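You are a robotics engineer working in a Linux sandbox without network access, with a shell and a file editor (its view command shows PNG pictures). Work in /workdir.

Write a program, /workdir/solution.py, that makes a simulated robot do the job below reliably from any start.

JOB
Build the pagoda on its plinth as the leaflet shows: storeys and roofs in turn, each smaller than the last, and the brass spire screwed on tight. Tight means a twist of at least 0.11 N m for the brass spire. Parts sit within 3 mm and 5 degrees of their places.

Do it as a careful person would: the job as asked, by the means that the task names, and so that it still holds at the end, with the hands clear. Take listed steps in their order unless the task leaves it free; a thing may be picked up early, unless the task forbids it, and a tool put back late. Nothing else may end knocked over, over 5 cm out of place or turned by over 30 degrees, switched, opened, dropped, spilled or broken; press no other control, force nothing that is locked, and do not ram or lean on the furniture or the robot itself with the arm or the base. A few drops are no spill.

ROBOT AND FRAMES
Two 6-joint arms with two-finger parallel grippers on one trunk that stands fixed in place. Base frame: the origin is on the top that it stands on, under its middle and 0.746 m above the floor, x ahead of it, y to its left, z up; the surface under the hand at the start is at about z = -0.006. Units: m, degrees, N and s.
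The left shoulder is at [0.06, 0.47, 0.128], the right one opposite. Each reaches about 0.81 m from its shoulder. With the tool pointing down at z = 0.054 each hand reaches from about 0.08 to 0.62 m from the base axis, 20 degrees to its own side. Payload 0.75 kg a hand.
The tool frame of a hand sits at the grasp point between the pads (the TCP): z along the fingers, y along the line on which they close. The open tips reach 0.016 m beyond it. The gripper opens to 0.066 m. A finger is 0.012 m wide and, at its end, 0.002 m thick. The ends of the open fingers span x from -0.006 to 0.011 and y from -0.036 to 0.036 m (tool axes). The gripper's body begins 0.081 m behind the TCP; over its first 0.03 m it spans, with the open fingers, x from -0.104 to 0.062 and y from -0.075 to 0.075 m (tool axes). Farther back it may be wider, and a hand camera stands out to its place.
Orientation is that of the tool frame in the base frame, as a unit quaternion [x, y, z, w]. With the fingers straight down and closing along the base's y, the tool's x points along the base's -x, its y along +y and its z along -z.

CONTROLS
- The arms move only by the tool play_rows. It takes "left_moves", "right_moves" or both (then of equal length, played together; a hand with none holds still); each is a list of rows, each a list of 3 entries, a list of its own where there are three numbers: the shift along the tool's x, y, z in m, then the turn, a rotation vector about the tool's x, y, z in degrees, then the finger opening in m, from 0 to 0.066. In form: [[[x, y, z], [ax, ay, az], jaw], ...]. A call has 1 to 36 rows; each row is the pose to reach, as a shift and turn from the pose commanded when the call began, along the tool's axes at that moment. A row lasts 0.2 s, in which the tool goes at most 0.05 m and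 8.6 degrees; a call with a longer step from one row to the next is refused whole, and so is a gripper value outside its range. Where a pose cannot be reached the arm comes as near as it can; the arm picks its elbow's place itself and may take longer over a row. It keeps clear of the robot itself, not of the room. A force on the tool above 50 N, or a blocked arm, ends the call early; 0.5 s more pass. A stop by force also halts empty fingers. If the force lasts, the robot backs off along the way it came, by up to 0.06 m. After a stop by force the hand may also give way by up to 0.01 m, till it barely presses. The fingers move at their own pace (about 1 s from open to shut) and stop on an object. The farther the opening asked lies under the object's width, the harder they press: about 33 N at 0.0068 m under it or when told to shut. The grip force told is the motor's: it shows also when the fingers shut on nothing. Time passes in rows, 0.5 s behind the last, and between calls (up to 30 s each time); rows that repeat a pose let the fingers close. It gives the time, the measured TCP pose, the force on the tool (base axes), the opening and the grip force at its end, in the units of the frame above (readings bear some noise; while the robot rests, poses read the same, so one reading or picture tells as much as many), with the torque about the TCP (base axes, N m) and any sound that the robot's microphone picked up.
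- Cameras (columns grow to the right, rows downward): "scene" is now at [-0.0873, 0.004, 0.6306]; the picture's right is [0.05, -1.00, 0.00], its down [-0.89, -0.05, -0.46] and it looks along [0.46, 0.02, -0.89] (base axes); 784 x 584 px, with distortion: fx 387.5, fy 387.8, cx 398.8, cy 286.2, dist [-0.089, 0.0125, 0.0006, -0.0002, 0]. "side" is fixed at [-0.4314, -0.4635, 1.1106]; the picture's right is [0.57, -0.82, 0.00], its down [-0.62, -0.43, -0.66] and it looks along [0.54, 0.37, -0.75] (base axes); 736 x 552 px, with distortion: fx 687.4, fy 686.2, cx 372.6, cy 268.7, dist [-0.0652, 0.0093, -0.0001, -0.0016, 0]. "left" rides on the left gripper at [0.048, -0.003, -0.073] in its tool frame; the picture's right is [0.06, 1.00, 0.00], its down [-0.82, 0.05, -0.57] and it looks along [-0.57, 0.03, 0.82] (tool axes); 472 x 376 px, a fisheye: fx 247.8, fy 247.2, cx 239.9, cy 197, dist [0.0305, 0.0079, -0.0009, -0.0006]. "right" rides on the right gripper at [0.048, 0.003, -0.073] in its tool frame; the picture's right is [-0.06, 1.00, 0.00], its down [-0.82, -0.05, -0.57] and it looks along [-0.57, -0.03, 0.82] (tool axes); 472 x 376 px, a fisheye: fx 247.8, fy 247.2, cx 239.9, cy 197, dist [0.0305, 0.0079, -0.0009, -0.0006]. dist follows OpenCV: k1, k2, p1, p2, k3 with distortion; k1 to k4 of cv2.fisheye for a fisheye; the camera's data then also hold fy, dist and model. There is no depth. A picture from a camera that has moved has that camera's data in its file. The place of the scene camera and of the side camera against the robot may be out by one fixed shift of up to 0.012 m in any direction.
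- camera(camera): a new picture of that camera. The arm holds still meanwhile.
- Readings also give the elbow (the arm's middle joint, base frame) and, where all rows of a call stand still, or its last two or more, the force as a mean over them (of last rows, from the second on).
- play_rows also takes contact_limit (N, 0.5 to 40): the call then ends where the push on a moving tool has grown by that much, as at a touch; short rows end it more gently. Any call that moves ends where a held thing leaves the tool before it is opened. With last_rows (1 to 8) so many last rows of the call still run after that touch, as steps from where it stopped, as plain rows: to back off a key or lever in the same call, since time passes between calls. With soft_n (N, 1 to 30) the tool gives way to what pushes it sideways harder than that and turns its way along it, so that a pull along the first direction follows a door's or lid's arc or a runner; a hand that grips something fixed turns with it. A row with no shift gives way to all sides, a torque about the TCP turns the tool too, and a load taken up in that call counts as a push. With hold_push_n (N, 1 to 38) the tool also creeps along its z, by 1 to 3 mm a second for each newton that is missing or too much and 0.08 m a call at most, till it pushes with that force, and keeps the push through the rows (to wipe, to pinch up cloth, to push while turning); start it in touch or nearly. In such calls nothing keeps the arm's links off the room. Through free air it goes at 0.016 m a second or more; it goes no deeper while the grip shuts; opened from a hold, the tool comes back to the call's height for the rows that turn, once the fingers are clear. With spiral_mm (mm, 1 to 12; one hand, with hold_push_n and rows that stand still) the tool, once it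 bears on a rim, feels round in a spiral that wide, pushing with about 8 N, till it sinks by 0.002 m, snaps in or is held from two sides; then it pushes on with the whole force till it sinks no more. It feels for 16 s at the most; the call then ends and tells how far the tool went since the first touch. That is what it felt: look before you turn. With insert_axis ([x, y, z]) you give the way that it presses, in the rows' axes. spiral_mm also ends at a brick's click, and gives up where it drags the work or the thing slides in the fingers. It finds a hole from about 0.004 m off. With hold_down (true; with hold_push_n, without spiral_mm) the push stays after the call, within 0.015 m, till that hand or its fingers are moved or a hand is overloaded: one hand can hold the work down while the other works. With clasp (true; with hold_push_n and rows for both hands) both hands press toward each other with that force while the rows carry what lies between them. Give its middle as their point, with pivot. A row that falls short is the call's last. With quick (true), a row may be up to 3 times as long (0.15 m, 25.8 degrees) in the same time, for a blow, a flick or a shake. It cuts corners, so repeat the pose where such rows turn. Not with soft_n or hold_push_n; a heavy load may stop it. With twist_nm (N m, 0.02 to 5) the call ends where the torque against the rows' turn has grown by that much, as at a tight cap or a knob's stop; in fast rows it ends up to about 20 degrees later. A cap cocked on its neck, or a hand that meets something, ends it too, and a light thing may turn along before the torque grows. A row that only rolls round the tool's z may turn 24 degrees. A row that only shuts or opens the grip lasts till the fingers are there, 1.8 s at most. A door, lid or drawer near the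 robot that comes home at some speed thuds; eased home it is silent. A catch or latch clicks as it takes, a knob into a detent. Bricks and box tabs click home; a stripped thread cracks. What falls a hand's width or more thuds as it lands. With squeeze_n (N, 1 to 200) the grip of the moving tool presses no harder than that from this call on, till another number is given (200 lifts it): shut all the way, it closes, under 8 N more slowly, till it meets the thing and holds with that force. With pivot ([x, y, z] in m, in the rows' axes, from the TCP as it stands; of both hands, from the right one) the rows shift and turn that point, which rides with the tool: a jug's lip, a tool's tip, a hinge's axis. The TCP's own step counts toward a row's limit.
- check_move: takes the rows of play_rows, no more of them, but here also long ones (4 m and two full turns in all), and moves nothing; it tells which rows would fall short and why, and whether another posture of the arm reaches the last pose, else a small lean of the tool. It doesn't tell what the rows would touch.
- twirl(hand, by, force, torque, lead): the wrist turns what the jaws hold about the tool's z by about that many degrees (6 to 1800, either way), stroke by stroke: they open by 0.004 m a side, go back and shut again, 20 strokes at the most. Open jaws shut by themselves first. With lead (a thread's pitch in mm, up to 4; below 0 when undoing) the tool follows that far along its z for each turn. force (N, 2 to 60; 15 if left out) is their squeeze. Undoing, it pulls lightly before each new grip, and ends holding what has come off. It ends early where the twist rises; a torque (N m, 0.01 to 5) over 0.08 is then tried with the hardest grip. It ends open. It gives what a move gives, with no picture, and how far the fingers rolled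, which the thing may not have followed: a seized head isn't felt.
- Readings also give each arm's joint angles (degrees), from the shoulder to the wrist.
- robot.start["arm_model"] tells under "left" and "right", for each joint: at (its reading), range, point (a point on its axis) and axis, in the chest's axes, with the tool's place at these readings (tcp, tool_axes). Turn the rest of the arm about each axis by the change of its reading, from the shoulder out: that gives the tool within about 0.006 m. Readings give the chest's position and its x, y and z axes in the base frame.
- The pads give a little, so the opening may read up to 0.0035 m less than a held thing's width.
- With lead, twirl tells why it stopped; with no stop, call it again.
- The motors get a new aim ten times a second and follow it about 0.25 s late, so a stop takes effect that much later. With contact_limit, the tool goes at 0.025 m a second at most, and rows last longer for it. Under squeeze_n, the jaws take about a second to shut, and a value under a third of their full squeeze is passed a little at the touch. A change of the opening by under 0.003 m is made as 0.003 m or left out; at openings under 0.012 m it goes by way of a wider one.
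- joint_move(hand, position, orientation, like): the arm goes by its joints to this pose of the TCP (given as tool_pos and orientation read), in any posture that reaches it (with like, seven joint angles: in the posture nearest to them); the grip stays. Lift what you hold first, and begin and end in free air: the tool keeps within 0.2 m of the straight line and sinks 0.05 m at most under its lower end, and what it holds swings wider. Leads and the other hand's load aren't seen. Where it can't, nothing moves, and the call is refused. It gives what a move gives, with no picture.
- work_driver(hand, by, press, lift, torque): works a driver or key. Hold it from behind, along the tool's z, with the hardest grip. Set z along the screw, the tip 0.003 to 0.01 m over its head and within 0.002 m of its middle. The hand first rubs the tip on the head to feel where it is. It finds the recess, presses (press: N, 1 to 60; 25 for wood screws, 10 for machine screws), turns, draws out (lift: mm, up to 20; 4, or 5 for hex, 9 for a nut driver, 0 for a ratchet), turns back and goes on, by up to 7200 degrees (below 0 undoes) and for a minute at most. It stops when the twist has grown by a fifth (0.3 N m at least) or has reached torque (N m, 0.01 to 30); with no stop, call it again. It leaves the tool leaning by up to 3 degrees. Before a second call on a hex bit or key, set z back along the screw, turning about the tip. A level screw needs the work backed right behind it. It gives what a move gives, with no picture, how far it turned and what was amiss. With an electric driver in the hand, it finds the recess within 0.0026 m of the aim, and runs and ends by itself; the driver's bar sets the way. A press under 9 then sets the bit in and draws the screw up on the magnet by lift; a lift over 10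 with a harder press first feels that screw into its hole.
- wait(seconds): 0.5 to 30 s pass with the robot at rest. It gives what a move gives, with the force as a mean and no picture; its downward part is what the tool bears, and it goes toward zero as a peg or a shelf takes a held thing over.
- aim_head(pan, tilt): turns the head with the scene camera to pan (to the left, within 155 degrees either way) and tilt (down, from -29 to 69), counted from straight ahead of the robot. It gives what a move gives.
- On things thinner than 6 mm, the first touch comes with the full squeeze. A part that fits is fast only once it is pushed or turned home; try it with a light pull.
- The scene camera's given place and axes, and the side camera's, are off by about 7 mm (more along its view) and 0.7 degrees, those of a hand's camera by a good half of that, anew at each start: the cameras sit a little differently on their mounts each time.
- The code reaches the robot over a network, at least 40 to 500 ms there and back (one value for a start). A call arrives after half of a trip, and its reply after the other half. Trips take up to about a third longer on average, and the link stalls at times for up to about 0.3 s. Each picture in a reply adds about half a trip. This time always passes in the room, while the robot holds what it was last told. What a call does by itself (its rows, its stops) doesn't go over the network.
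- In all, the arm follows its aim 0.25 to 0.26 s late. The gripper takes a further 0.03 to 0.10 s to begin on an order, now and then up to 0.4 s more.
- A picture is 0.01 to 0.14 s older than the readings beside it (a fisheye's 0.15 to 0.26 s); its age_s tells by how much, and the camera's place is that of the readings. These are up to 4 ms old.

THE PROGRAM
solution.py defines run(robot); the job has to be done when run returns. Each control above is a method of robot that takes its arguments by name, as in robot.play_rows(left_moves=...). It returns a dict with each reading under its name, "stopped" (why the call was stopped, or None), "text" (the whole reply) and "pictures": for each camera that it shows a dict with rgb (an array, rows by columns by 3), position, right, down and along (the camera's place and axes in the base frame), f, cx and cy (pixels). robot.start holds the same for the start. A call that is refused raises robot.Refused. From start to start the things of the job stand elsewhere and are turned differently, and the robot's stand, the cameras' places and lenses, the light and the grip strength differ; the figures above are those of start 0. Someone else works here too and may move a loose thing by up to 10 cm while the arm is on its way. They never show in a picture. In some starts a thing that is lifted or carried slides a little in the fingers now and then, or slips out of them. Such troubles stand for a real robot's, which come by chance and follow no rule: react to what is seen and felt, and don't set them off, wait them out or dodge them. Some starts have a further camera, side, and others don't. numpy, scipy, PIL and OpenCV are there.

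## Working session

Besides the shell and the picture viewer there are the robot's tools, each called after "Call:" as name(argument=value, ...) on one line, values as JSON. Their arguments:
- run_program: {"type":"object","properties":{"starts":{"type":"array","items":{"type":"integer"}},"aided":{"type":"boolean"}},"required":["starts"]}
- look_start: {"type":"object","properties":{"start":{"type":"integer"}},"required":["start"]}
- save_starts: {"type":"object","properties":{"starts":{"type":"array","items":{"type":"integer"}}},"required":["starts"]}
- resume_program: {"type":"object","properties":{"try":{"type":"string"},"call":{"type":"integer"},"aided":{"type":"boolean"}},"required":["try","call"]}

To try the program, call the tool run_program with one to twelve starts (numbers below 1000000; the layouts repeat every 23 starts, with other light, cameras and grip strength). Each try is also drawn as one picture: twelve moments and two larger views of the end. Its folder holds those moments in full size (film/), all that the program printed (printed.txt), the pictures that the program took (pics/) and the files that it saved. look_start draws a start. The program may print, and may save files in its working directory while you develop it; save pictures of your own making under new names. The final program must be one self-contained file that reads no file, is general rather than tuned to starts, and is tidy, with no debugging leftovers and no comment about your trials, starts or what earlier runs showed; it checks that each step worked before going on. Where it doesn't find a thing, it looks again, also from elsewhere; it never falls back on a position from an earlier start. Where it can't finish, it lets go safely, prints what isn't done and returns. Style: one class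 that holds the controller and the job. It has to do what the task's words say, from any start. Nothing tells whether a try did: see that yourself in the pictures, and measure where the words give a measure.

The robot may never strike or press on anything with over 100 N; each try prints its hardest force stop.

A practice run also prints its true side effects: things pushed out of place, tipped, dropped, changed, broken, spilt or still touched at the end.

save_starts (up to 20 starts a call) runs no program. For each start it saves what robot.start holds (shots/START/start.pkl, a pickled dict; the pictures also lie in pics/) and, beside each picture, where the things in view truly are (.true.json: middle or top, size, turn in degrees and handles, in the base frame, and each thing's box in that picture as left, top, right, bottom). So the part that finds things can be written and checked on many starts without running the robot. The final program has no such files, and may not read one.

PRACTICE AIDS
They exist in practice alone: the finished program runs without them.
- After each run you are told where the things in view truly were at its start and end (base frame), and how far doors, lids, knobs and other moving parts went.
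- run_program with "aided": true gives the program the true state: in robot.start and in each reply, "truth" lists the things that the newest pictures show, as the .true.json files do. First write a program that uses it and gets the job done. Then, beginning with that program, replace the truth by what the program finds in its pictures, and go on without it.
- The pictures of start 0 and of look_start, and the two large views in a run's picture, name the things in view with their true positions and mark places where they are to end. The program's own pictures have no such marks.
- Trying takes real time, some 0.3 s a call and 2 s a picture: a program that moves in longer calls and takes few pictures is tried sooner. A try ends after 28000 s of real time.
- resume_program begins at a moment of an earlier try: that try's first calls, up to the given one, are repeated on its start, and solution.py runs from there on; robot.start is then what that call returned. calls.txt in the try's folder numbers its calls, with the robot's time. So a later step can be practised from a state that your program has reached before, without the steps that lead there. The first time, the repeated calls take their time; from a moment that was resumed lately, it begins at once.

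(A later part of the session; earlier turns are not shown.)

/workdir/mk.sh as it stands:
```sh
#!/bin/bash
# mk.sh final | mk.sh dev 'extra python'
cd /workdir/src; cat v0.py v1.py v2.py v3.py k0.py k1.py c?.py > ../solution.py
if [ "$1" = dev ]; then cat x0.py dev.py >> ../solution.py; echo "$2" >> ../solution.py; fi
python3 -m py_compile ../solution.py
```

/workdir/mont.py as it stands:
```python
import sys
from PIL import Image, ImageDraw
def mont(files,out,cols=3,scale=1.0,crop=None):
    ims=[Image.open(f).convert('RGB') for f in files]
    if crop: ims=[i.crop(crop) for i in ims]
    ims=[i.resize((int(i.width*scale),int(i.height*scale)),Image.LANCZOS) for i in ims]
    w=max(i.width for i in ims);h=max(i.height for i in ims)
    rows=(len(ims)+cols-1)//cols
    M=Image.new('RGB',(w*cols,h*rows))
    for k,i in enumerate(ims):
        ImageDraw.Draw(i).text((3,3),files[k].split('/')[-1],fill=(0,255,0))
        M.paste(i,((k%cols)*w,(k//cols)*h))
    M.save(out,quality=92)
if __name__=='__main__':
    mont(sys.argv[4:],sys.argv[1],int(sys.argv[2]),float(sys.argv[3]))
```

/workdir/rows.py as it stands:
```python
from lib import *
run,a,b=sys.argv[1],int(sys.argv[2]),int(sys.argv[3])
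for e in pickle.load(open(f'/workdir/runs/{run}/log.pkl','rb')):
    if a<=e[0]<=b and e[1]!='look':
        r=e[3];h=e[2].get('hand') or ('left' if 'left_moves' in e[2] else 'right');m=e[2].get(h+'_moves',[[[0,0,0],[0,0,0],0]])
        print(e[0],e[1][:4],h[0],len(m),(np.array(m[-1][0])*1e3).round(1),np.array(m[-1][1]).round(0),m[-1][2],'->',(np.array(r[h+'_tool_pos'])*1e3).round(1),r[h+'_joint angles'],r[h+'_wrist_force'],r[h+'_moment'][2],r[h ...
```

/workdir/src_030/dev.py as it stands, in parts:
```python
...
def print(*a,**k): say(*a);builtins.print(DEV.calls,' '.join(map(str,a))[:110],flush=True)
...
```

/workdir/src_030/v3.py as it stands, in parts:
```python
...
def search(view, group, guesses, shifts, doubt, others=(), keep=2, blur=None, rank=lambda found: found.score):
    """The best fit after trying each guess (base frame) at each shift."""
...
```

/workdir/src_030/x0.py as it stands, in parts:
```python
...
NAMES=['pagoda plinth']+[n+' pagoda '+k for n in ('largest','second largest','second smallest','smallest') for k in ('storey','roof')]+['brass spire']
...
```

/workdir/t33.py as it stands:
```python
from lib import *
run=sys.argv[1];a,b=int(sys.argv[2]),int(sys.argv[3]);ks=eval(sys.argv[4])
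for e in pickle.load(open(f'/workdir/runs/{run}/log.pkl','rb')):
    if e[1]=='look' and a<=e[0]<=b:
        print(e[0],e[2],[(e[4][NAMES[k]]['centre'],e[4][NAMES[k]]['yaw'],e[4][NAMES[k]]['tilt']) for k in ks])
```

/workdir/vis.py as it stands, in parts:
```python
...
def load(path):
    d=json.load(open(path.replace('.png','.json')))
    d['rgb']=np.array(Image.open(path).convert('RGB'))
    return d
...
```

Call:
run_program(starts=[161,162,163,164,165,166,167,170,173,180,182,183], aided=true)

```text
start 161: the program ran to its end; ended at 1031 s after 593 calls; force stops 0; side effects: none; picture: runs/036_start161/film.png
truly, at the start (base frame, m): pagoda plinth middle [0.163, -0.02, 0.014], turned 166.0 degrees; largest pagoda storey middle [0.06, -0.274, 0.014], turned 168.0 degrees; largest pagoda roof middle [0.477, 0.429, 0.013], turned 164.0 degrees; second largest pagoda storey middle [0.312, 0.31, 0.014], turned 17.0 degrees; second largest pagoda roof middle [0.349, -0.035, 0.013], turned 53.0 degrees; second smallest pagoda storey middle [0.214, -0.262, 0.014], turned 155.0 degrees; second smallest pagoda roof middle [0.227, 0.208, 0.013], turned 72.0 degrees; smallest pagoda storey middle [0.543, 0.29, 0.014], turned 79.0 degrees; smallest pagoda roof middle [0.371, -0.3, 0.012], turned 157.0 degrees; brass spire middle [0.446, -0.126, 0.002], turned -88.0 degrees; pagoda leaflet middle [0.631, -0.016, 0.126], turned -106.0 degrees
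truly, at the end (base frame, m): pagoda plinth middle [0.163, -0.02, 0.014], turned 166.0 degrees; largest pagoda storey middle [0.163, -0.02, 0.045], turned 166.0 degrees; largest pagoda roof middle [0.162, -0.021, 0.074], turned 76.0 degrees; second largest pagoda storey middle [0.163, -0.021, 0.103], turned -14.0 degrees; second largest pagoda roof middle [0.163, -0.02, 0.132], turned -13.0 degrees; second smallest pagoda storey middle [0.164, -0.02, 0.161], turned 167.0 degrees; second smallest pagoda roof middle [0.164, -0.02, 0.19], turned -13.0 degrees; smallest pagoda storey middle [0.164, -0.02, 0.219], turned -13.0 degrees; smallest pagoda roof middle [0.164, -0.021, 0.247], turned 166.0 degrees; brass spire middle [0.164, -0.021, 0.284], turned -133.0 degrees; notebook middle [0.521, -0.6, 0.0], turned -107.0 degrees
349 Trouble: the spire rests another way
593 The pagoda is built.

start 162: the program ran to its end; ended at 1202 s after 657 calls; force stops 0; side effects: none; picture: runs/036_start162/film.png
truly, at the start (base frame, m): pagoda plinth middle [0.228, -0.285, 0.02], turned -70.0 degrees; largest pagoda storey middle [0.445, -0.05, 0.02], turned -166.0 degrees; largest pagoda roof middle [0.207, 0.282, 0.019], turned 10.0 degrees; second largest pagoda storey middle [0.243, 0.123, 0.02], turned -128.0 degrees; second largest pagoda roof middle [0.37, -0.253, 0.019], turned -72.0 degrees; second smallest pagoda storey middle [0.426, -0.355, 0.02], turned -97.0 degrees; second smallest pagoda roof middle [0.293, -0.011, 0.019], turned -155.0 degrees; smallest pagoda storey middle [0.252, -0.164, 0.02], turned 149.0 degrees; smallest pagoda roof middle [0.628, -0.427, 0.018], turned 7.0 degrees; brass spire middle [0.191, -0.067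, 0.008], turned -89.0 degrees; pen pot middle [0.546, 0.598, 0.049], turned -75.0 degrees
truly, at the end (base frame, m): pagoda plinth middle [0.234, -0.276, 0.02], turned -72.0 degrees; largest pagoda storey middle [0.234, -0.276, 0.051], turned -162.0 degrees; largest pagoda roof middle [0.234, -0.276, 0.08], turned 17.0 degrees; second largest pagoda storey middle [0.234, -0.276, 0.109], turned -163.0 degrees; second largest pagoda roof middle [0.234, -0.276, 0.138], turned -72.0 degrees; second smallest pagoda storey middle [0.233, -0.276, 0.167], turned -162.0 degrees; second smallest pagoda roof middle [0.233, -0.276, 0.196], turned -162.0 degrees; smallest pagoda storey middle [0.233, -0.276, 0.225], turned 20.0 degrees; smallest pagoda roof middle [0.233, -0.276, 0.253], turned 18.0 degrees; brass spire middle [0.233, -0.276, 0.29], turned -150.0 degrees; pen pot middle [0.546, 0.598, 0.049], turned -75.0 degrees
340 Trouble: the storey 4 does not go onto its peg
657 The pagoda is built.

start 163: the program ran to its end; ended at 996 s after 566 calls; force stops 0; side effects: none; picture: runs/036_start163/film.png
truly, at the start (base frame, m): pagoda plinth middle [0.208, -0.058, 0.017], turned -93.0 degrees; largest pagoda storey middle [0.427, -0.508, 0.017], turned -175.0 degrees; largest pagoda roof middle [0.441, 0.303, 0.016], turned 61.0 degrees; second largest pagoda storey middle [0.192, 0.35, 0.017], turned -17.0 degrees; second largest pagoda roof middle [0.423, -0.011, 0.016], turned 31.0 degrees; second smallest pagoda storey middle [0.254, -0.272, 0.017], turned 16.0 degrees; second smallest pagoda roof middle [0.133, 0.087, 0.016], turned 179.0 degrees; smallest pagoda storey middle [0.337, 0.122, 0.017], turned -149.0 degrees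; smallest pagoda roof middle [0.136, -0.332, 0.015], turned 166.0 degrees; brass spire middle [0.408, -0.181, 0.005], turned -31.0 degrees; pagoda leaflet middle [0.629, -0.132, 0.13], turned -90.0 degrees
truly, at the end (base frame, m): pagoda plinth middle [0.207, -0.059, 0.017], turned -103.0 degrees; largest pagoda storey middle [0.207, -0.059, 0.048], turned -104.0 degrees; largest pagoda roof middle [0.207, -0.059, 0.077], turned -11.0 degrees; second largest pagoda storey middle [0.207, -0.059, 0.106], turned 168.0 degrees; second largest pagoda roof middle [0.207, -0.059, 0.135], turned -13.0 degrees; second smallest pagoda storey middle [0.207, -0.059, 0.164], turned 78.0 degrees; second smallest pagoda roof middle [0.207, -0.06, 0.193], turned -102.0 degrees; smallest pagoda storey middle [0.207, -0.059, 0.222], turned -100.0 degrees; smallest pagoda roof middle [0.207, -0.059, 0.25], turned -100.0 degrees; brass spire middle [0.207, -0.059, 0.288], turned -105.0 degrees; notebook middle [0.57, -0.69, 0.003], turned -101.0 degrees
566 The pagoda is built.

start 164: the program ran to its end; ended at 1011 s after 564 calls; force stops 0; side effects: none; picture: runs/036_start164/film.png
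truly, at the start (base frame, m): pagoda plinth middle [0.149, -0.11, 0.013], turned -4.0 degrees; largest pagoda storey middle [0.311, -0.081, 0.012], turned -53.0 degrees; largest pagoda roof middle [0.398, 0.306, 0.011], turned 49.0 degrees; second largest pagoda storey middle [-0.029, 0.12, 0.012], turned -178.0 degrees; second largest pagoda roof middle [0.329, -0.222, 0.011], turned 64.0 degrees; second smallest pagoda storey middle [0.013, -0.282, 0.012], turned -2.0 degrees; second smallest pagoda roof middle [0.302, 0.073, 0.011], turned -108.0 degrees; smallest pagoda storey middle [0.082, 0.111, 0.012], turned -119.0 degrees; smallest pagoda roof middle [0.329, -0.369, 0.011], turned -6.0 degrees; brass spire middle [0.093, -0.252, 0.0], turned 162.0 degrees; pagoda leaflet middle [0.531, -0.072, 0.125], turned -87.0 degrees
truly, at the end (base frame, m): pagoda plinth middle [0.148, -0.112, 0.013], turned -4.0 degrees; largest pagoda storey middle [0.148, -0.112, 0.043], turned -94.0 degrees; largest pagoda roof middle [0.148, -0.113, 0.072], turned -96.0 degrees; second largest pagoda storey middle [0.148, -0.113, 0.101], turned 174.0 degrees; second largest pagoda roof middle [0.148, -0.113, 0.13], turned 85.0 degrees; second smallest pagoda storey middle [0.148, -0.112, 0.159], turned -6.0 degrees; second smallest pagoda roof middle [0.148, -0.112, 0.188], turned -95.0 degrees; smallest pagoda storey middle [0.148, -0.112, 0.217], turned -5.0 degrees; smallest pagoda roof middle [0.149, -0.112, 0.246], turned 85.0 degrees; brass spire middle [0.149, -0.112, 0.283], turned 171.0 degrees; pen pot middle [0.536, 0.626, 0.041], turned -86.0 degrees; notebook middle [0.553, -0.606, -0.001], turned -94.0 degrees
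564 The pagoda is built.

start 165: the program ran to its end; ended at 980 s after 574 calls; force stops 0; side effects: none; picture: runs/036_start165/film.png
truly, at the start (base frame, m): pagoda plinth middle [0.116, 0.177, 0.011], turned 134.0 degrees; largest pagoda storey middle [0.454, -0.169, 0.011], turned 13.0 degrees; largest pagoda roof middle [0.458, 0.548, 0.01], turned 94.0 degrees; second largest pagoda storey middle [0.248, 0.489, 0.011], turned 74.0 degrees; second largest pagoda roof middle [0.378, 0.065, 0.01], turned -98.0 degrees; second smallest pagoda storey middle [0.329, -0.243, 0.011], turned 0.0 degrees; second smallest pagoda roof middle [0.347, 0.312, 0.01], turned -42.0 degrees; smallest pagoda storey middle [0.498, 0.215, 0.011], turned 154.0 degrees; smallest pagoda roof middle [0.333, -0.113, 0.009], turned 8.0 degrees; brass spire middle [0.294, 0.175, -0.001], turned -130.0 degrees; notebook middle [0.701, -0.413, -0.003], turned -93.0 degrees; pagoda leaflet middle [0.66, 0.201, 0.123], turned -84.0 degrees
truly, at the end (base frame, m): pagoda plinth middle [0.113, 0.175, 0.011], turned 130.0 degrees; largest pagoda storey middle [0.113, 0.175, 0.042], turned -49.0 degrees; largest pagoda roof middle [0.113, 0.175, 0.071], turned 40.0 degrees; second largest pagoda storey middle [0.112, 0.176, 0.1], turned 40.0 degrees; second largest pagoda roof middle [0.112, 0.176, 0.129], turned -139.0 degrees; second smallest pagoda storey middle [0.112, 0.176, 0.158], turned 40.0 degrees; second smallest pagoda roof middle [0.112, 0.176, 0.187], turned -49.0 degrees; smallest pagoda storey middle [0.112, 0.176, 0.216], turned 131.0 degrees; smallest pagoda roof middle [0.112, 0.176, 0.244], turned 41.0 degrees; brass spire middle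 [0.112, 0.176, 0.281], turned -68.0 degrees
116 Trouble: the storey 2 has been moved
574 The pagoda is built.

start 166: the program ran to its end; ended at 1182 s after 695 calls; force stops 0; side effects: none; picture: runs/036_start166/film.png
truly, at the start (base frame, m): pagoda plinth middle [0.247, 0.043, 0.02], turned 56.0 degrees; largest pagoda storey middle [0.161, -0.183, 0.02], turned 101.0 degrees; largest pagoda roof middle [0.326, 0.318, 0.019], turned -71.0 degrees; second largest pagoda storey middle [0.363, 0.191, 0.02], turned 31.0 degrees; second largest pagoda roof middle [0.402, -0.173, 0.019], turned 42.0 degrees; second smallest pagoda storey middle [0.092, -0.256, 0.02], turned 144.0 degrees; second smallest pagoda roof middle [0.196, 0.208, 0.019], turned 161.0 degrees; smallest pagoda storey middle [0.11, 0.341, 0.02], turned -77.0 degrees; smallest pagoda roof middle [0.434, -0.332, 0.018], turned -144.0 degrees; brass spire middle [0.168, -0.352, 0.008], turned -74.0 degrees; pagoda leaflet middle [0.625, 0.024, 0.132], turned -80.0 degrees
truly, at the end (base frame, m): pagoda plinth middle [0.248, 0.043, 0.02], turned 55.0 degrees; largest pagoda storey middle [0.247, 0.043, 0.051], turned 55.0 degrees; largest pagoda roof middle [0.247, 0.043, 0.08], turned -35.0 degrees; second largest pagoda roof middle [0.248, 0.042, 0.138], turned 55.0 degrees; second smallest pagoda storey middle [0.247, 0.042, 0.167], turned 54.0 degrees; second smallest pagoda roof middle [0.247, 0.042, 0.196], turned 144.0 degrees; smallest pagoda storey middle [0.247, 0.042, 0.225], turned 56.0 degrees; smallest pagoda roof middle [0.247, 0.042, 0.253], turned -34.0 degrees; brass spire middle [0.247, 0.042, 0.29], turned -135.0 degrees; pen pot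 middle [0.503, 0.709, 0.049], turned -78.0 degrees
304 Trouble: the right arm stopped short: out of reach
318 Trouble: the right arm stopped short: stopped in row 5 (right hand): the held thing left the tool; the command
323 Trouble: the spire needs another grip
443 Trouble: the spire is not on its stud
505 Trouble: the top roof is not as expected
695 The pagoda is built.

start 167: the program ran to its end; ended at 1224 s after 573 calls; force stops 0; side effects: none; picture: runs/036_start167/film.png
truly, at the start (base frame, m): pagoda plinth middle [0.337, 0.159, 0.014], turned -169.0 degrees; largest pagoda storey middle [0.272, -0.194, 0.014], turned -86.0 degrees; largest pagoda roof middle [0.308, 0.488, 0.013], turned -11.0 degrees; second largest pagoda storey middle [0.379, 0.317, 0.014], turned -159.0 degrees; second largest pagoda roof middle [0.341, -0.026, 0.013], turned 149.0 degrees; second smallest pagoda storey middle [0.434, -0.145, 0.014], turned -150.0 degrees; second smallest pagoda roof middle [0.137, 0.205, 0.013], turned 160.0 degrees; smallest pagoda storey middle [0.465, 0.406, 0.014], turned -164.0 degrees; smallest pagoda roof middle [0.169, -0.296, 0.012], turned 3.0 degrees; brass spire middle [0.379, -0.291, 0.002], turned -139.0 degrees; pagoda leaflet middle [0.623, 0.076, 0.126], turned -82.0 degrees
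truly, at the end (base frame, m): pagoda plinth middle [0.337, 0.159, 0.014], turned -169.0 degrees; largest pagoda storey middle [0.337, 0.159, 0.045], turned 10.0 degrees; largest pagoda roof middle [0.337, 0.159, 0.074], turned -80.0 degrees; second largest pagoda storey middle [0.337, 0.159, 0.103], turned -170.0 degrees; second largest pagoda roof middle [0.337, 0.159, 0.132], turned -171.0 degrees; second smallest pagoda storey middle [0.337, 0.158, 0.161], turned -171.0 degrees; second smallest pagoda roof middle [0.338, 0.158, 0.19], turned 99.0 degrees; smallest pagoda storey middle [0.338, 0.158, 0.219], turned 99.0 degrees; smallest pagoda roof middle [0.338, 0.157, 0.247], turned -80.0 degrees; brass spire middle [0.339, 0.157, 0.284], turned -141.0 degrees
573 The pagoda is built.

start 170: the program ran to its end; ended at 1042 s after 514 calls; force stops 0; side effects: none; picture: runs/036_start170/film.png
truly, at the start (base frame, m): pagoda plinth middle [0.133, 0.107, 0.015], turned -169.0 degrees; largest pagoda storey middle [0.262, -0.026, 0.015], turned 12.0 degrees; largest pagoda roof middle [0.441, 0.434, 0.014], turned -63.0 degrees; second largest pagoda storey middle [0.147, 0.315, 0.015], turned 32.0 degrees; second largest pagoda roof middle [0.36, -0.226, 0.014], turned 2.0 degrees; second smallest pagoda storey middle [0.182, -0.269, 0.015], turned 107.0 degrees; second smallest pagoda roof middle [0.354, 0.212, 0.014], turned 163.0 degrees; smallest pagoda storey middle [0.416, -0.105, 0.015], turned -88.0 degrees; smallest pagoda roof middle [0.201, -0.366, 0.013], turned 56.0 degrees; brass spire middle [0.486, -0.335, 0.003], turned -31.0 degrees; pagoda leaflet middle [0.644, 0.047, 0.127], turned -87.0 degrees
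truly, at the end (base frame, m): pagoda plinth middle [0.124, 0.108, 0.015], turned -173.0 degrees; largest pagoda storey middle [0.124, 0.108, 0.046], turned 9.0 degrees; largest pagoda roof middle [0.125, 0.108, 0.075], turned -171.0 degrees; second largest pagoda storey middle [0.125, 0.108, 0.104], turned 8.0 degrees; second largest pagoda roof middle [0.125, 0.108, 0.133], turned 98.0 degrees; second smallest pagoda storey middle [0.125, 0.109, 0.162], turned 96.0 degrees; second smallest pagoda roof middle [0.125, 0.109, 0.191], turned 98.0 degrees; smallest pagoda storey middle [0.125, 0.108, 0.22], turned -82.0 degrees; smallest pagoda roof middle [0.125, 0.108, 0.248], turned 7.0 degrees; brass spire middle [0.125, 0.108, 0.285], turned -156.0 degrees; pen pot middle [0.635, 0.647, 0.044], turned -87.0 degrees
514 The pagoda is built.

start 173: the program ran to its end; ended at 765 s after 434 calls; force stops 0; side effects: none; picture: runs/036_start173/film.png
truly, at the start (base frame, m): pagoda plinth middle [0.205, -0.015, 0.014], turned -65.0 degrees; largest pagoda storey middle [0.066, -0.284, 0.013], turned -125.0 degrees; largest pagoda roof middle [0.432, 0.299, 0.012], turned -70.0 degrees; second largest pagoda storey middle [0.231, 0.195, 0.013], turned 64.0 degrees; second largest pagoda roof middle [0.246, -0.484, 0.012], turned -77.0 degrees; second smallest pagoda storey middle [0.37, -0.278, 0.013], turned 164.0 degrees; second smallest pagoda roof middle [0.35, 0.131, 0.012], turned 154.0 degrees; smallest pagoda storey middle [0.177, 0.276, 0.013], turned 164.0 degrees; smallest pagoda roof middle [0.118, -0.161, 0.012], turned -25.0 degrees; brass spire middle [0.34, -0.188, 0.001], turned 125.0 degrees; pagoda leaflet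 middle [0.665, -0.01, 0.126], turned -99.0 degrees
truly, at the end (base frame, m): pagoda plinth middle [0.202, -0.017, 0.014], turned -65.0 degrees; largest pagoda storey middle [0.202, -0.017, 0.044], turned -65.0 degrees; largest pagoda roof middle [0.202, -0.016, 0.073], turned -65.0 degrees; second largest pagoda storey middle [0.202, -0.016, 0.102], turned 25.0 degrees; second largest pagoda roof middle [0.202, -0.015, 0.131], turned 25.0 degrees; second smallest pagoda storey middle [0.202, -0.015, 0.16], turned -155.0 degrees; second smallest pagoda roof middle [0.202, -0.015, 0.189], turned 115.0 degrees; smallest pagoda storey middle [0.202, -0.016, 0.218], turned 115.0 degrees; smallest pagoda roof middle [0.201, -0.016, 0.246], turned 116.0 degrees; brass spire middle [0.34, -0.188, 0.001], turned 125.0 degrees; notebook middle [0.529, -0.689, 0.0], turned -107.0 degrees
284 Trouble: the right arm stopped short: stopped in row 5 (right hand): the held thing left the tool; the command
327 Trouble: the spire is not where it was
331 Trouble: the spire rests another way
335 Trouble: the spire is not where it was
348 Trouble: the spire is not where it was
353 Trouble: the spire rests another way
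357 Trouble: the spire is not where it was
361 Trouble: the spire is not where it was
374 Trouble: the spire is not where it was
379 Trouble: the spire is not where it was
392 Trouble: the spire is not where it was
397 Trouble: the spire is not where it was
410 Trouble: the spire is not where it was
415 Trouble: the spire is not where it was
428 Trouble: the spire is not where it was
433 Trouble: the spire is not where it was
434 Not done: the spire is not set, the spire is not tight

start 180: the program ran to its end; ended at 959 s after 551 calls; force stops 0; side effects: none; picture: runs/036_start180/film.png
truly, at the start (base frame, m): pagoda plinth middle [0.252, 0.069, 0.02], turned -107.0 degrees; largest pagoda storey middle [0.096, -0.142, 0.02], turned 45.0 degrees; largest pagoda roof middle [0.34, 0.413, 0.019], turned 1.0 degrees; second largest pagoda storey middle [0.084, 0.167, 0.02], turned -167.0 degrees; second largest pagoda roof middle [0.387, -0.127, 0.019], turned -153.0 degrees; second smallest pagoda storey middle [0.587, -0.197, 0.02], turned -118.0 degrees; second smallest pagoda roof middle [0.406, 0.261, 0.019], turned 71.0 degrees; smallest pagoda storey middle [0.383, 0.054, 0.02], turned 153.0 degrees; smallest pagoda roof middle [0.277, -0.281, 0.018], turned 116.0 degrees; brass spire middle [0.38, -0.278, 0.008], turned 135.0 degrees; pagoda leaflet middle [0.644, 0.143, 0.132], turned -83.0 degrees
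truly, at the end (base frame, m): pagoda plinth middle [0.251, 0.068, 0.02], turned -111.0 degrees; largest pagoda storey middle [0.25, 0.068, 0.051], turned 69.0 degrees; largest pagoda roof middle [0.25, 0.068, 0.08], turned -112.0 degrees; second largest pagoda storey middle [0.25, 0.068, 0.109], turned 158.0 degrees; second largest pagoda roof middle [0.25, 0.068, 0.138], turned -111.0 degrees; second smallest pagoda storey middle [0.25, 0.068, 0.166], turned -111.0 degrees; second smallest pagoda roof middle [0.25, 0.068, 0.195], turned -21.0 degrees; smallest pagoda storey middle [0.25, 0.068, 0.224], turned -20.0 degrees; smallest pagoda roof middle [0.25, 0.069, 0.253], turned 69.0 degrees; brass spire middle [0.25, 0.069, 0.29], turned -92.0 degrees
374 Trouble: the top roof is not as expected
551 The pagoda is built.

start 182: the program ran to its end; ended at 1846 s after 1028 calls; force stops 0; side effects: none; picture: runs/036_start182/film.png
truly, at the start (base frame, m): pagoda plinth middle [0.424, -0.065, 0.013], turned -172.0 degrees; largest pagoda storey middle [0.172, -0.307, 0.012], turned -50.0 degrees; largest pagoda roof middle [0.422, 0.371, 0.011], turned 168.0 degrees; second largest pagoda storey middle [0.174, 0.244, 0.012], turned -113.0 degrees; second largest pagoda roof middle [0.397, 0.158, 0.011], turned -101.0 degrees; second smallest pagoda storey middle [0.271, 0.015, 0.012], turned -153.0 degrees; second smallest pagoda roof middle [0.252, 0.437, 0.011], turned 36.0 degrees; smallest pagoda storey middle [0.268, 0.084, 0.012], turned -88.0 degrees; smallest pagoda roof middle [0.393, -0.246, 0.011], turned -70.0 degrees; brass spire middle [0.608, -0.154, 0.0], turned 117.0 degrees; pagoda leaflet middle [0.7,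 0.126, 0.125], turned -90.0 degrees
truly, at the end (base frame, m): pagoda plinth middle [0.424, -0.062, 0.013], turned -174.0 degrees; largest pagoda storey middle [0.424, -0.062, 0.043], turned -84.0 degrees; largest pagoda roof middle [0.424, -0.063, 0.072], turned -174.0 degrees; second largest pagoda storey middle [0.424, -0.063, 0.101], turned -174.0 degrees; second largest pagoda roof middle [0.424, -0.063, 0.13], turned -174.0 degrees; second smallest pagoda storey middle [0.424, -0.063, 0.159], turned -84.0 degrees; second smallest pagoda roof middle [0.424, -0.062, 0.188], turned 7.0 degrees; smallest pagoda storey middle [0.424, -0.062, 0.217], turned -84.0 degrees; smallest pagoda roof middle [0.424, -0.063, 0.245], turned -174.0 degrees; brass spire middle [0.424, -0.063, 0.283], turned -105.0 degrees
163 Trouble: the left arm stopped short: stopped in row 4 (left hand): the held thing left the tool; the commanded
259 Trouble: the left arm stopped short: stopped in row 6 (left hand): the held thing left the tool; the commanded
485 Trouble: the spire needs another grip
585 Trouble: the spire is not on its stud
1028 The pagoda is built.

start 183: the program ran to its end; ended at 1381 s after 752 calls; force stops 0; side effects: none; picture: runs/036_start183/film.png
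truly, at the start (base frame, m): pagoda plinth middle [0.4, -0.074, 0.016], turned 143.0 degrees; largest pagoda storey middle [0.525, 0.07, 0.015], turned 89.0 degrees; largest pagoda roof middle [0.334, 0.473, 0.014], turned -119.0 degrees; second largest pagoda storey middle [0.198, 0.307, 0.015], turned -107.0 degrees; second largest pagoda roof middle [0.197, -0.268, 0.014], turned 126.0 degrees; second smallest pagoda storey middle [0.403, -0.324, 0.015], turned -31.0 degrees; second smallest pagoda roof middle [0.324, 0.21, 0.014], turned 4.0 degrees; smallest pagoda storey middle [0.435, 0.093, 0.015], turned 89.0 degrees; smallest pagoda roof middle [0.54, -0.24, 0.014], turned 131.0 degrees; brass spire middle [0.291, 0.075, 0.003], turned 136.0 degrees; pagoda leaflet middle [0.681, 0.166, 0.128], turned -80.0 degrees
truly, at the end (base frame, m): pagoda plinth middle [0.407, -0.065, 0.016], turned 136.0 degrees; largest pagoda storey middle [0.407, -0.065, 0.046], turned 48.0 degrees; largest pagoda roof middle [0.407, -0.064, 0.075], turned 138.0 degrees; second largest pagoda storey middle [0.407, -0.064, 0.104], turned 140.0 degrees; second largest pagoda roof middle [0.407, -0.064, 0.133], turned 138.0 degrees; second smallest pagoda storey middle [0.408, -0.064, 0.162], turned -42.0 degrees; second smallest pagoda roof middle [0.408, -0.064, 0.191], turned 49.0 degrees; smallest pagoda storey middle [0.408, -0.064, 0.22], turned 48.0 degrees; smallest pagoda roof middle [0.409, -0.064, 0.249], turned 138.0 degrees; brass spire middle [0.409, -0.064, 0.286], turned 47.0 degrees
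384 Trouble: the right arm stopped short: stopped in row 6 (right hand): the held thing left the tool; the command
752 The pagoda is built.
```

```bash
cd /workdir && sed -n '/stance/,$p' runs/036_start173/log.txt | grep -v stance | cut -c1-170 | head -18; python3 mont.py pics/m.png 3 0.7 runs/036_start173/v327r.jpg runs/036_start173/v331r.jpg runs/036_start173/v335r.jpg runs/036_start166/v443?.jpg runs/036_start182/v585?.jpg $(ls runs/036_start180/v37[0-3][lr].jpg | tail -1); for s in 166 182; do grep -B9 "not on its stud" runs/036_start$s/log.txt | cut -c1-200; done;  for s in 166 180; do grep -B4 -A2 "top roof is not" runs/036_start$s/log.txt | cut -c1-200; done
```

```text
325 pick right 9 0 68 0.93 [30. 33. 91. 24. 82. 38.] at [ 0.34 -0.2   0.01] [-0.98  0.   -0.21] t 568.1
327 Trouble: the spire is not where it was
329 survey [0, 9] [203. -16.  -5.] [0.202, -0.017, 0.014] -65.0
329 pick right 9 0 68 0.91 [ 25.  18. 119.  48.  48.  66.] at [ 0.35 -0.19  0.01] [-0.98 -0.   -0.21] t 575.9
331 Trouble: the spire rests another way
333 survey [0, 9] [203. -16.  -5.] [0.202, -0.017, 0.014] -65.0
333 pick right 9 12 78 0.88 [ 31.  12. 125.  40.  33.  70.] at [ 0.35 -0.19  0.01] [-0.98  0.   -0.21] t 585.5
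335 Trouble: the spire is not where it was
343 fallen 9 False 0.63 0.67
343 fallen 9 False 
343 fallen 9 False 
343 fallen 9 False 
346 survey [0, 9] [203. -16.  -5.] [0.202, -0.017, 0.014] -65.0
346 pick right 9 48 5 1.00 [ 44.  16. 115.   0.  44.  -1.] at [ 0.34 -0.2  -0.01] [0. 0. 1.] t 607.8
348 Trouble: the spire is not where it was
351 survey [0, 9] [203. -16.  -5.] [0.202, -0.017, 0.014] -65.0
351 pick right 9 348 68 0.86 [ 25.  27. 102.  36.  69.  70.] at [ 0.35 -0.19  0.01] [-0.98 -0.   -0.21] t 616.1
353 Trouble: the spire rests another way
410  spire 0.82 0.59 [0.5 1.9 9. ] [0.1 0.5] true [-2.  3. 10.] yaw -133.0 tilt 2 roof -34.0 1 plinth 56.0 [-0.8, 2.9, 7.9] [-0.17, -0.03, 0.01]
415  spire 0.85 0.60 [ 1.2  2.1 12.3] [0.6 0.5] true [-2.  4. 13.] yaw -132.0 tilt 2 roof -34.0 0 plinth 56.0 [1.8, -6.4, 3.1] [0.09, 0.03, 0.0]
421  spire 0.86 0.63 [ 0.6 -0.5 12.9] [0.2 0. ] true [ 0.  2. 13.] yaw -132.0 tilt 1 roof -34.0 0 plinth 56.0 [2.9, -7.9, 3.8] [0.05, 0.05, -0.03]
428  lower None [-0.9, 1.6, 12.9]
429  spire 0.81 0.60 [0.9 1.3 8. ] [ 7.7 11.5] true [-4. 10.  8.] yaw -134.0 tilt 16 roof -33.0 1 plinth 56.0 [-0.9, 1.6, 12.9] [-0.07, 0.06, -0.02]
436  spire 0.82 0.63 [0.8 1.4 7.8] [ 6.8 10.8] true [-3.  9.  7.] yaw -134.0 tilt 15 roof -34.0 1 plinth 56.0 [-2.1, 5.0, -1.7] [-0.09, -0.03, 0.04]
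439  lower None [2.9, -4.3, 9.5]
439 caught True
442 stance ('left', 0.012) (np.float64(-66.33528769826705), 0, 150)
443 Trouble: the spire is not on its stud
552  spire 0.74 0.60 [-2.5  7.4 23.2] [2.6 1.6] true [-4.  7. 23.] yaw -79.0 tilt 1 roof -169.0 0 plinth -172.0 [-5.0, -5.8, -3.6] [0.02, -0.06, 0.04]
559  spire 0.71 0.67 [-0.5 -0.7 11.3] [0.2 0.3] true [-1. -2. 11.] yaw -78.0 tilt 2 roof -169.0 0 plinth -172.0 [4.1, 4.8, 1.9] [-0.05, 0.04, 0.02]
566  spire 0.72 0.68 [ 0.5  0.5 11.6] [0.2 0.1] true [-1. -1. 11.] yaw -78.0 tilt 2 roof -170.0 0 plinth -172.0 [3.7, 5.3, 1.6] [-0.08, 0.01, -0.01]
570  lower None [2.8, 2.4, 6.8]
571  spire 0.74 0.69 [-1.4 -0.3  8.8] [0.2 0.2] true [-3. -3.  9.] yaw -78.0 tilt 3 roof -170.0 1 plinth -172.0 [2.8, 2.4, 6.8] [0.06, -0.05, 0.06]
578  spire 0.74 0.63 [-6.  -4.5  9.6] [0.6 0.4] true [-6. -6.  9.] yaw -78.0 tilt 1 roof -171.0 0 plinth -172.0 [-3.4, -3.9, -3.2] [0.05, -0.04, 0.0]
581  lower None [-2.8, -3.2, 3.5]
581 caught True
584 stance ('right', 0.012) (np.float64(48.05796528983936), 25, 50)
585 Trouble: the spire is not on its stud
497 caught True
500 stance ('left', 0.012) (np.float64(-66.43350471890014), 0, 150)
501  top 0.41 0.67 h 6.9 [233.  40. 262.] 55.7 true [-6. -1. 13.] yaw -135.0 tilt 8 roof -34.0 8 plinth 56.0 t 774.4
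505 survey [0] [247.  41.  -1.] [0.247, 0.043, 0.02] 56.0
505 Trouble: the top roof is not as expected
505 stance ('left', 0.012) (np.float64(-66.44459513664832), 0, 150)
507  top 0.64 0.80 h 5.8 [248.   42.1 262.4] 56.0 true [0. 0. 5.] yaw -135.0 tilt 0 roof -34.0 0 plinth 56.0 t 786.1
368  spire 0.82 0.57 [-0.4 -0.4  6.4] [-0.1  0.1] true [0. 1. 7.] yaw -88.0 tilt 1 roof 73.0 1 plinth -107.0 [2.0, -3.5, 11.2] [0.06, 0.07, -0.02]
368 caught True
371 stance ('left', 0.012) (np.float64(-64.3064421948947), 0, 150)
374 survey [0] [252.  70.  -3.] [0.252, 0.07, 0.02] -107.0
374 Trouble: the top roof is not as expected
374 stance ('left', 0.012) (np.float64(-64.35641923704375), 0, 150)
376  top 0.60 0.75 h 5.7 [254.6  70.5 261.2] 71.0 true [0. 0. 6.] yaw -90.0 tilt 0 roof 71.0 0 plinth -107.0 t 600.3
```

View /workdir/pics/m.png

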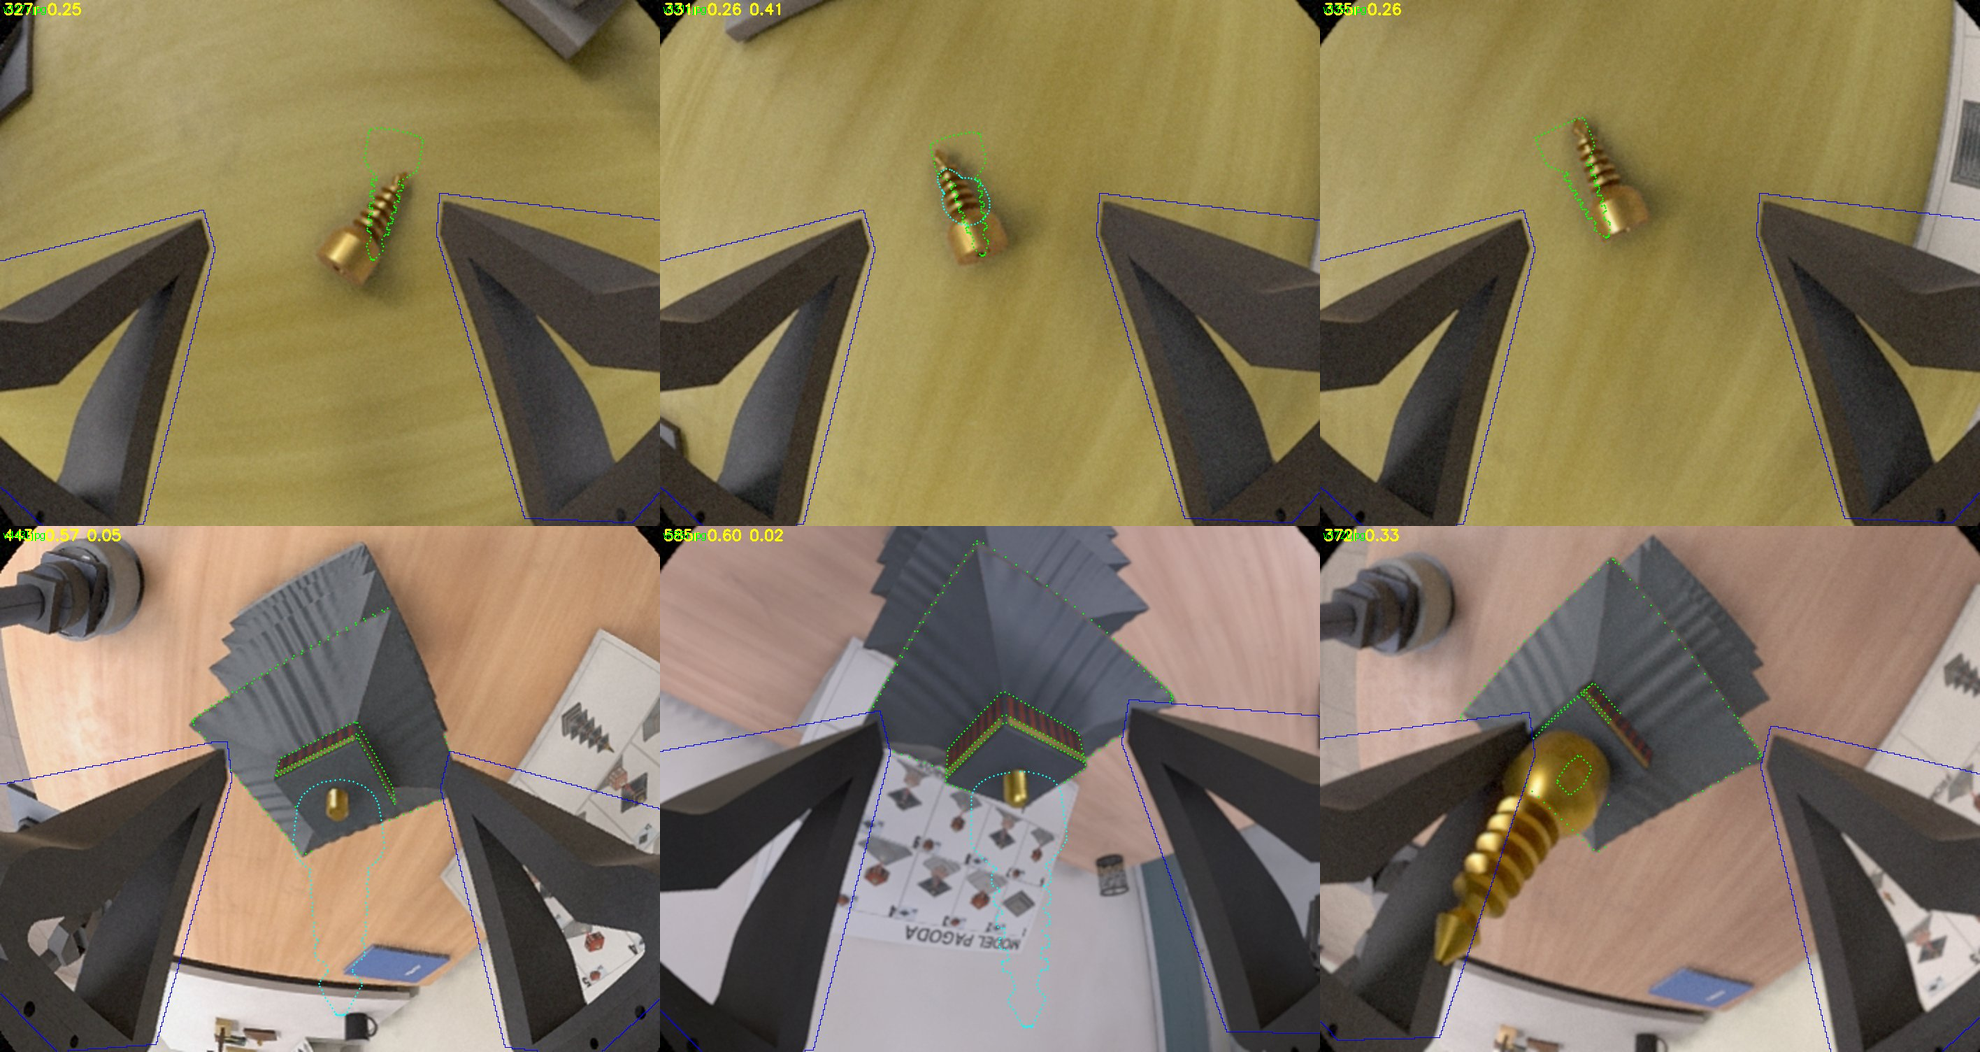

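```bash
cd /workdir && cat > t37.py <<'E'
from lib import *
import re
for d in sorted(glob.glob('runs/02[78]_*')+glob.glob('runs/03[056]_*')):
    if not os.path.exists(d+'/log.pkl'): continue
    log=[e for e in pickle.load(open(d+'/log.pkl','rb')) if e[1]=='play_rows']
    L=open(d+'/log.txt').read().splitlines()
    for i,l in enumerate(L):
        if 'caught True' in l:
            n=int(l.split()[0]);st=L[i+1];h='left' if 'left' in st else 'right';pitch=st.split(',')[-2]
            gaps=[round(a[3][h+'_finger_gap']*1e3,1) for a,b in zip(log,log[1:]) if b[0]>n and h+'_moves' in a[2] and h+'_moves' in b[2] and a[2][h+'_moves'][-1][2]==0 and b[2][h+'_moves'][-1][2]>0]
            F=[a[3][h+'_finger_force'] for a in log if a[0]<n][-1]
            m=re.search(r'tilt (\d+)',L[i+2])
            print(d[5:],h[0],pitch,'tilt',m and m.group(1),F,gaps[:9])
E
python3 t37.py; python3 rows.py 036_start180 366 372 | cut -c1-220
```

```text
366 play l 5 [ 0.  -0.2  2.5] [-0. -0.  0.] 0.0 -> [254.1  70.5 284. ] [66.4, 18.6, 0.0, 54.1, -5.5, 105.8, -1.2] [1.2, -3.6, 12.6] 0.03 0.0206 
367 play l 6 [-0.  0.  0.] [ 0. -0.  0.] 0.0 -> [254.   70.3 283.9] [66.4, 18.5, 0.0, 54.2, -5.4, 105.6, -1.2] [2.0, -3.5, 11.2] -0.02 0.0206 
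369 play l 3 [-0.  0.  0.] [ 0. -0.  0.] 0.032 -> [253.6  71.5 279.9] [66.4, 18.5, 0.0, 55.0, -5.4, 105.5, -1.2] [-0.1, -0.6, 1.5] 0.0 0.0316 
370 play l 8 [-0.  0.  0.] [ 0. -0.  0.] 0.032 -> [255.1  69.4 277.8] [66.4, 19.2, 0.0, 54.4, -5.6, 105.6, -0.8] [2.3, -5.1, 7.3] 0.06 0.0319 
371 play l 3 [-0.  0.  0.] [ 0. -0.  0.] 0.066 -> [255.6  69.5 277.7] [66.4, 19.1, 0.0, 54.5, -5.5, 105.5, -1.0] [2.9, -4.4, 8.4] 0.06 0.0658 Traceback (most recent call last):
  File "/workdir/t37.py", line 6, in <module>
    L=open(d+'/log.txt').read().splitlines()
      ~~~~^^^^^^^^^^^^^^
FileNotFoundError: [Errno 2] No such file or directory: 'runs/027_start1/log.txt'
```

```bash
cd /workdir && sed -i "s#/log.pkl'): continue#/log.txt'): continue#" t37.py; python3 t37.py; python3 t33.py 036_start180 366 375 '[7,8,9]'
```

```text
028_start1 r  0 tilt 0 32.7 [22.1, 20.4, 21.8, 21.6, 20.4, 21.8, 20.4, 20.4, 22.1]
028_start10 r  10 tilt 0 32.9 [21.3, 22.0, 20.9, 21.7, 20.9, 21.3, 21.7, 20.5, 22.0]
028_start11 l  0 tilt 0 33.3 [20.6, 21.9, 21.1, 20.7, 21.4, 21.9, 20.7, 21.8, 20.7]
028_start12 r  0 tilt 0 32.6 [21.9, 20.5, 21.9, 21.3, 20.5, 21.9, 20.8, 21.3, 20.5]
028_start13 l  0 tilt 0 32.7 [20.5, 20.6, 21.8, 20.5, 20.5, 21.8, 20.5, 20.5, 20.6]
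028_start14 r  20 tilt 0 32.9 [21.8, 21.1, 21.1, 21.5, 21.8, 21.8, 21.8, 21.8, 21.8]
028_start16 r  0 tilt 0 32.9 [21.4, 20.9, 21.4, 22.1, 20.6, 21.8, 21.9, 20.6, 21.8]
028_start17 r  20 tilt 0 32.7 [21.6, 21.6, 21.3, 21.1, 21.1, 21.3, 21.6, 22.1, 22.1]
028_start18 l  10 tilt 0 32.8 [20.4, 20.7, 21.8, 21.1, 21.8, 20.7, 22.1, 20.7, 21.8]
028_start19 l  0 tilt 0 32.8 [20.7, 21.8, 20.7, 21.8, 20.7, 21.1, 20.7, 20.7, 21.1]
028_start21 r  30 tilt 0 33.0 [22.1, 22.1, 21.5, 20.8, 21.5, 21.9, 21.9, 21.5, 20.8]
030_start100 l  0 tilt 0 33.4 [20.4, 21.8, 20.4, 21.7, 21.8, 20.5, 21.7, 21.8, 20.8]
030_start101 l  0 tilt 0 32.8 [20.4, 22.0, 20.4, 21.6, 20.4, 20.4, 22.0, 20.4, 20.4]
030_start107 l  30 tilt 0 32.9 [21.8, 21.1, 21.1, 21.2, 21.2, 21.6, 21.8, 22.0, 22.0]
030_start112 l  10 tilt 0 32.8 [21.8, 21.1, 22.1, 21.1, 22.1, 21.4, 21.8, 21.1, 21.8]
030_start114 r  30 tilt 0 32.8 [21.2, 22.0, 22.0, 22.0, 21.8, 21.2, 21.0, 21.0, 21.0]
030_start92 r  0 tilt 0 33.2 [21.8, 20.4, 22.0, 21.6, 21.0, 22.1, 21.1, 21.1, 22.1]
030_start94 r  0 tilt 0 32.7 [20.5, 22.0, 20.5, 22.0, 21.3, 20.9, 22.0, 20.9, 21.3]
030_start95 r  0 tilt 0 32.6 [20.5, 21.7, 20.5, 21.4, 22.0, 20.5, 22.0, 21.7, 20.5]
030_start96 l  0 tilt 0 33.0 [20.4, 21.8, 20.4, 21.8, 21.6, 20.6, 21.6, 21.8, 20.9]
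030_start97 l  0 tilt 0 32.7 [22.0, 21.7, 22.0, 20.6, 22.0, 22.0, 20.6, 22.0, 20.6]
030_start98 l  0 tilt 0 33.1 [20.4, 21.9, 20.4, 21.5, 21.5, 20.6, 21.9, 20.6, 21.5]
030_start99 l  0 tilt 0 30.8 [22.1, 20.7, 22.1, 20.7]
035_start139 r  0 tilt 0 32.7 [21.6, 20.8, 21.7, 22.0, 20.7, 21.6, 21.8, 20.5, 22.1]
035_start145 l  0 tilt 0 32.6 [20.5, 21.2, 20.9, 22.1, 20.9, 20.9, 22.1, 20.7, 21.2]
035_start148 r  10 tilt 0 33.4 [22.2, 20.7, 22.2, 21.5, 21.8, 21.1, 20.7, 21.1, 21.1]
035_start149 l  0 tilt 0 33.1 [20.5, 21.9, 20.5, 21.4, 21.9, 20.5, 21.9, 20.5, 26.9]
035_start151 l  0 tilt 0 32.9 [21.1, 21.2, 20.8, 22.0, 21.1, 21.1, 22.0, 20.5, 22.0]
035_start152 r  20 tilt 0 33.6 [21.8, 21.1, 20.7, 21.1, 21.1, 21.1, 21.1, 20.7, 21.1]
035_start154 r  0 tilt 0 32.6 [22.1, 20.6, 22.1, 20.6, 21.8, 20.6, 21.8, 20.4, 21.0]
035_start155 r  15 tilt 0 32.9 [21.1, 21.6, 20.9, 21.1, 20.7, 20.7, 20.9, 20.9, 21.2]
035_start156 l  10 tilt 0 32.9 [20.7, 21.5, 22.2, 20.7, 22.2, 21.1, 22.2, 20.7, 22.2]
035_start157 l  0 tilt 0 32.9 [20.6, 21.6, 20.6, 22.0, 21.2, 22.0, 21.6, 21.2, 21.8]
035_start159 r  25 tilt 0 33.0 [21.1, 21.6, 22.0, 22.1, 21.8, 21.1, 21.0, 21.1, 21.6]
036_start161 r  0 tilt 0 32.9 [22.1, 20.8, 22.1, 20.8, 21.8, 21.8, 20.8, 22.1, 21.1]
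036_start162 r  0 tilt 0 32.9 [21.1, 20.7, 21.1, 22.0, 20.7, 21.3, 22.0, 20.5, 20.1]
036_start163 r  0 tilt 0 32.7 [21.3, 21.8, 20.4, 20.4, 21.8, 20.2, 20.2, 21.8, 20.4]
036_start164 r  0 tilt 0 33.2 [22.0, 20.5, 22.0, 20.5, 20.5, 22.0, 20.5, 20.5, 20.5]
036_start165 l  0 tilt 0 32.7 [20.4, 21.6, 20.6, 21.8, 21.6, 20.6, 21.8, 20.4, 20.4]
036_start166 l  0 tilt None 33.3 [20.6, 20.6, 20.6, 20.6, 21.7, 22.0, 20.6, 20.6, 21.0]
036_start166 l  0 tilt 8 32.8 [20.6, 20.6, 21.7, 22.0, 20.6, 20.6, 21.0, 20.6, 20.6]
036_start167 l  0 tilt 0 33.6 [21.4, 21.1, 22.1, 21.1, 21.4, 22.1, 20.7, 22.1, 20.7]
036_start170 l  0 tilt 0 33.4 [20.5, 21.8, 20.5, 21.8, 21.1, 21.4, 21.8, 20.5, 21.8]
036_start180 l  0 tilt None 32.6 [20.6, 22.0, 20.6, 21.8, 20.6, 20.6, 20.6, 20.6, 20.6]
036_start182 r  25 tilt None 33.0 [21.8, 21.1, 20.9, 21.1, 21.7, 22.0, 21.8, 21.7, 21.1]
036_start182 r  25 tilt 0 32.7 [21.1, 20.9, 21.1, 21.7, 22.0, 21.8, 21.7, 21.1, 20.9]
036_start183 r  25 tilt 0 32.5 [22.1, 21.7, 22.1, 21.1, 22.1, 21.5, 21.5, 22.1, 21.0]
368 left [([0.251, 0.074, 0.224], -17.0, 1), ([0.251, 0.075, 0.253], 73.0, 1), ([0.251, 0.076, 0.296], -88.0, 1)]
372 left [([0.241, 0.067, 0.227], -23.0, 9), ([0.237, 0.065, 0.255], 67.0, 9), ([0.231, 0.063, 0.298], -93.0, 9)]
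374 scene [([0.252, 0.071, 0.224], -19.0, 0), ([0.253, 0.071, 0.253], 71.0, 0), ([0.253, 0.071, 0.296], -90.0, 0)]
```

```bash
cd /workdir && cat > src/e4.py <<'E'
def peek(b):
    c=b.robot.r.camera(camera="left");t=[t for t in c["truth"] if t["name"]==NAMES[9]][0]
    return '%s y%d t%d'%(((np.array(t["centre"])-(.253,.071,.296))*1e3).round().astype(int),t["yaw"],t["tilt"])
def go(b,shift=(0,0,0),roll=0,jaw=.036,look=True,n=3,**k):
    r=b.robot.r.play_rows(left_moves=[[(np.array(shift)*1e-3*s).tolist(),[0,0,roll*s],jaw] for s in np.linspace(0,1,n+1)[1:]],**k)
    if look: builtins.print(shift,roll,k,r['left_finger_gap'],peek(b))
    return r
E
./mk.sh dev "$(cat src/e4.py)
def MAIN(b):
    go(b,(0,0,-3),jaw=0,look=0)
    go(b)
    b.robot.r.wait(seconds=5);builtins.print(peek(b))
    go(b,roll=-20)
    go(b,roll=-20)
    go(b,roll=40,n=6)
    for sq in (200,15,8,200,15,8,200,15,8):
        r=go(b,jaw=0,look=0,squeeze_n=sq);builtins.print(sq,r['left_finger_gap'],r['left_finger_force'],end=' ')
        go(b)
        go(b,roll=-40,n=6,look=0)
        go(b,roll=40,n=6)
"
```

```text
(no output)
```

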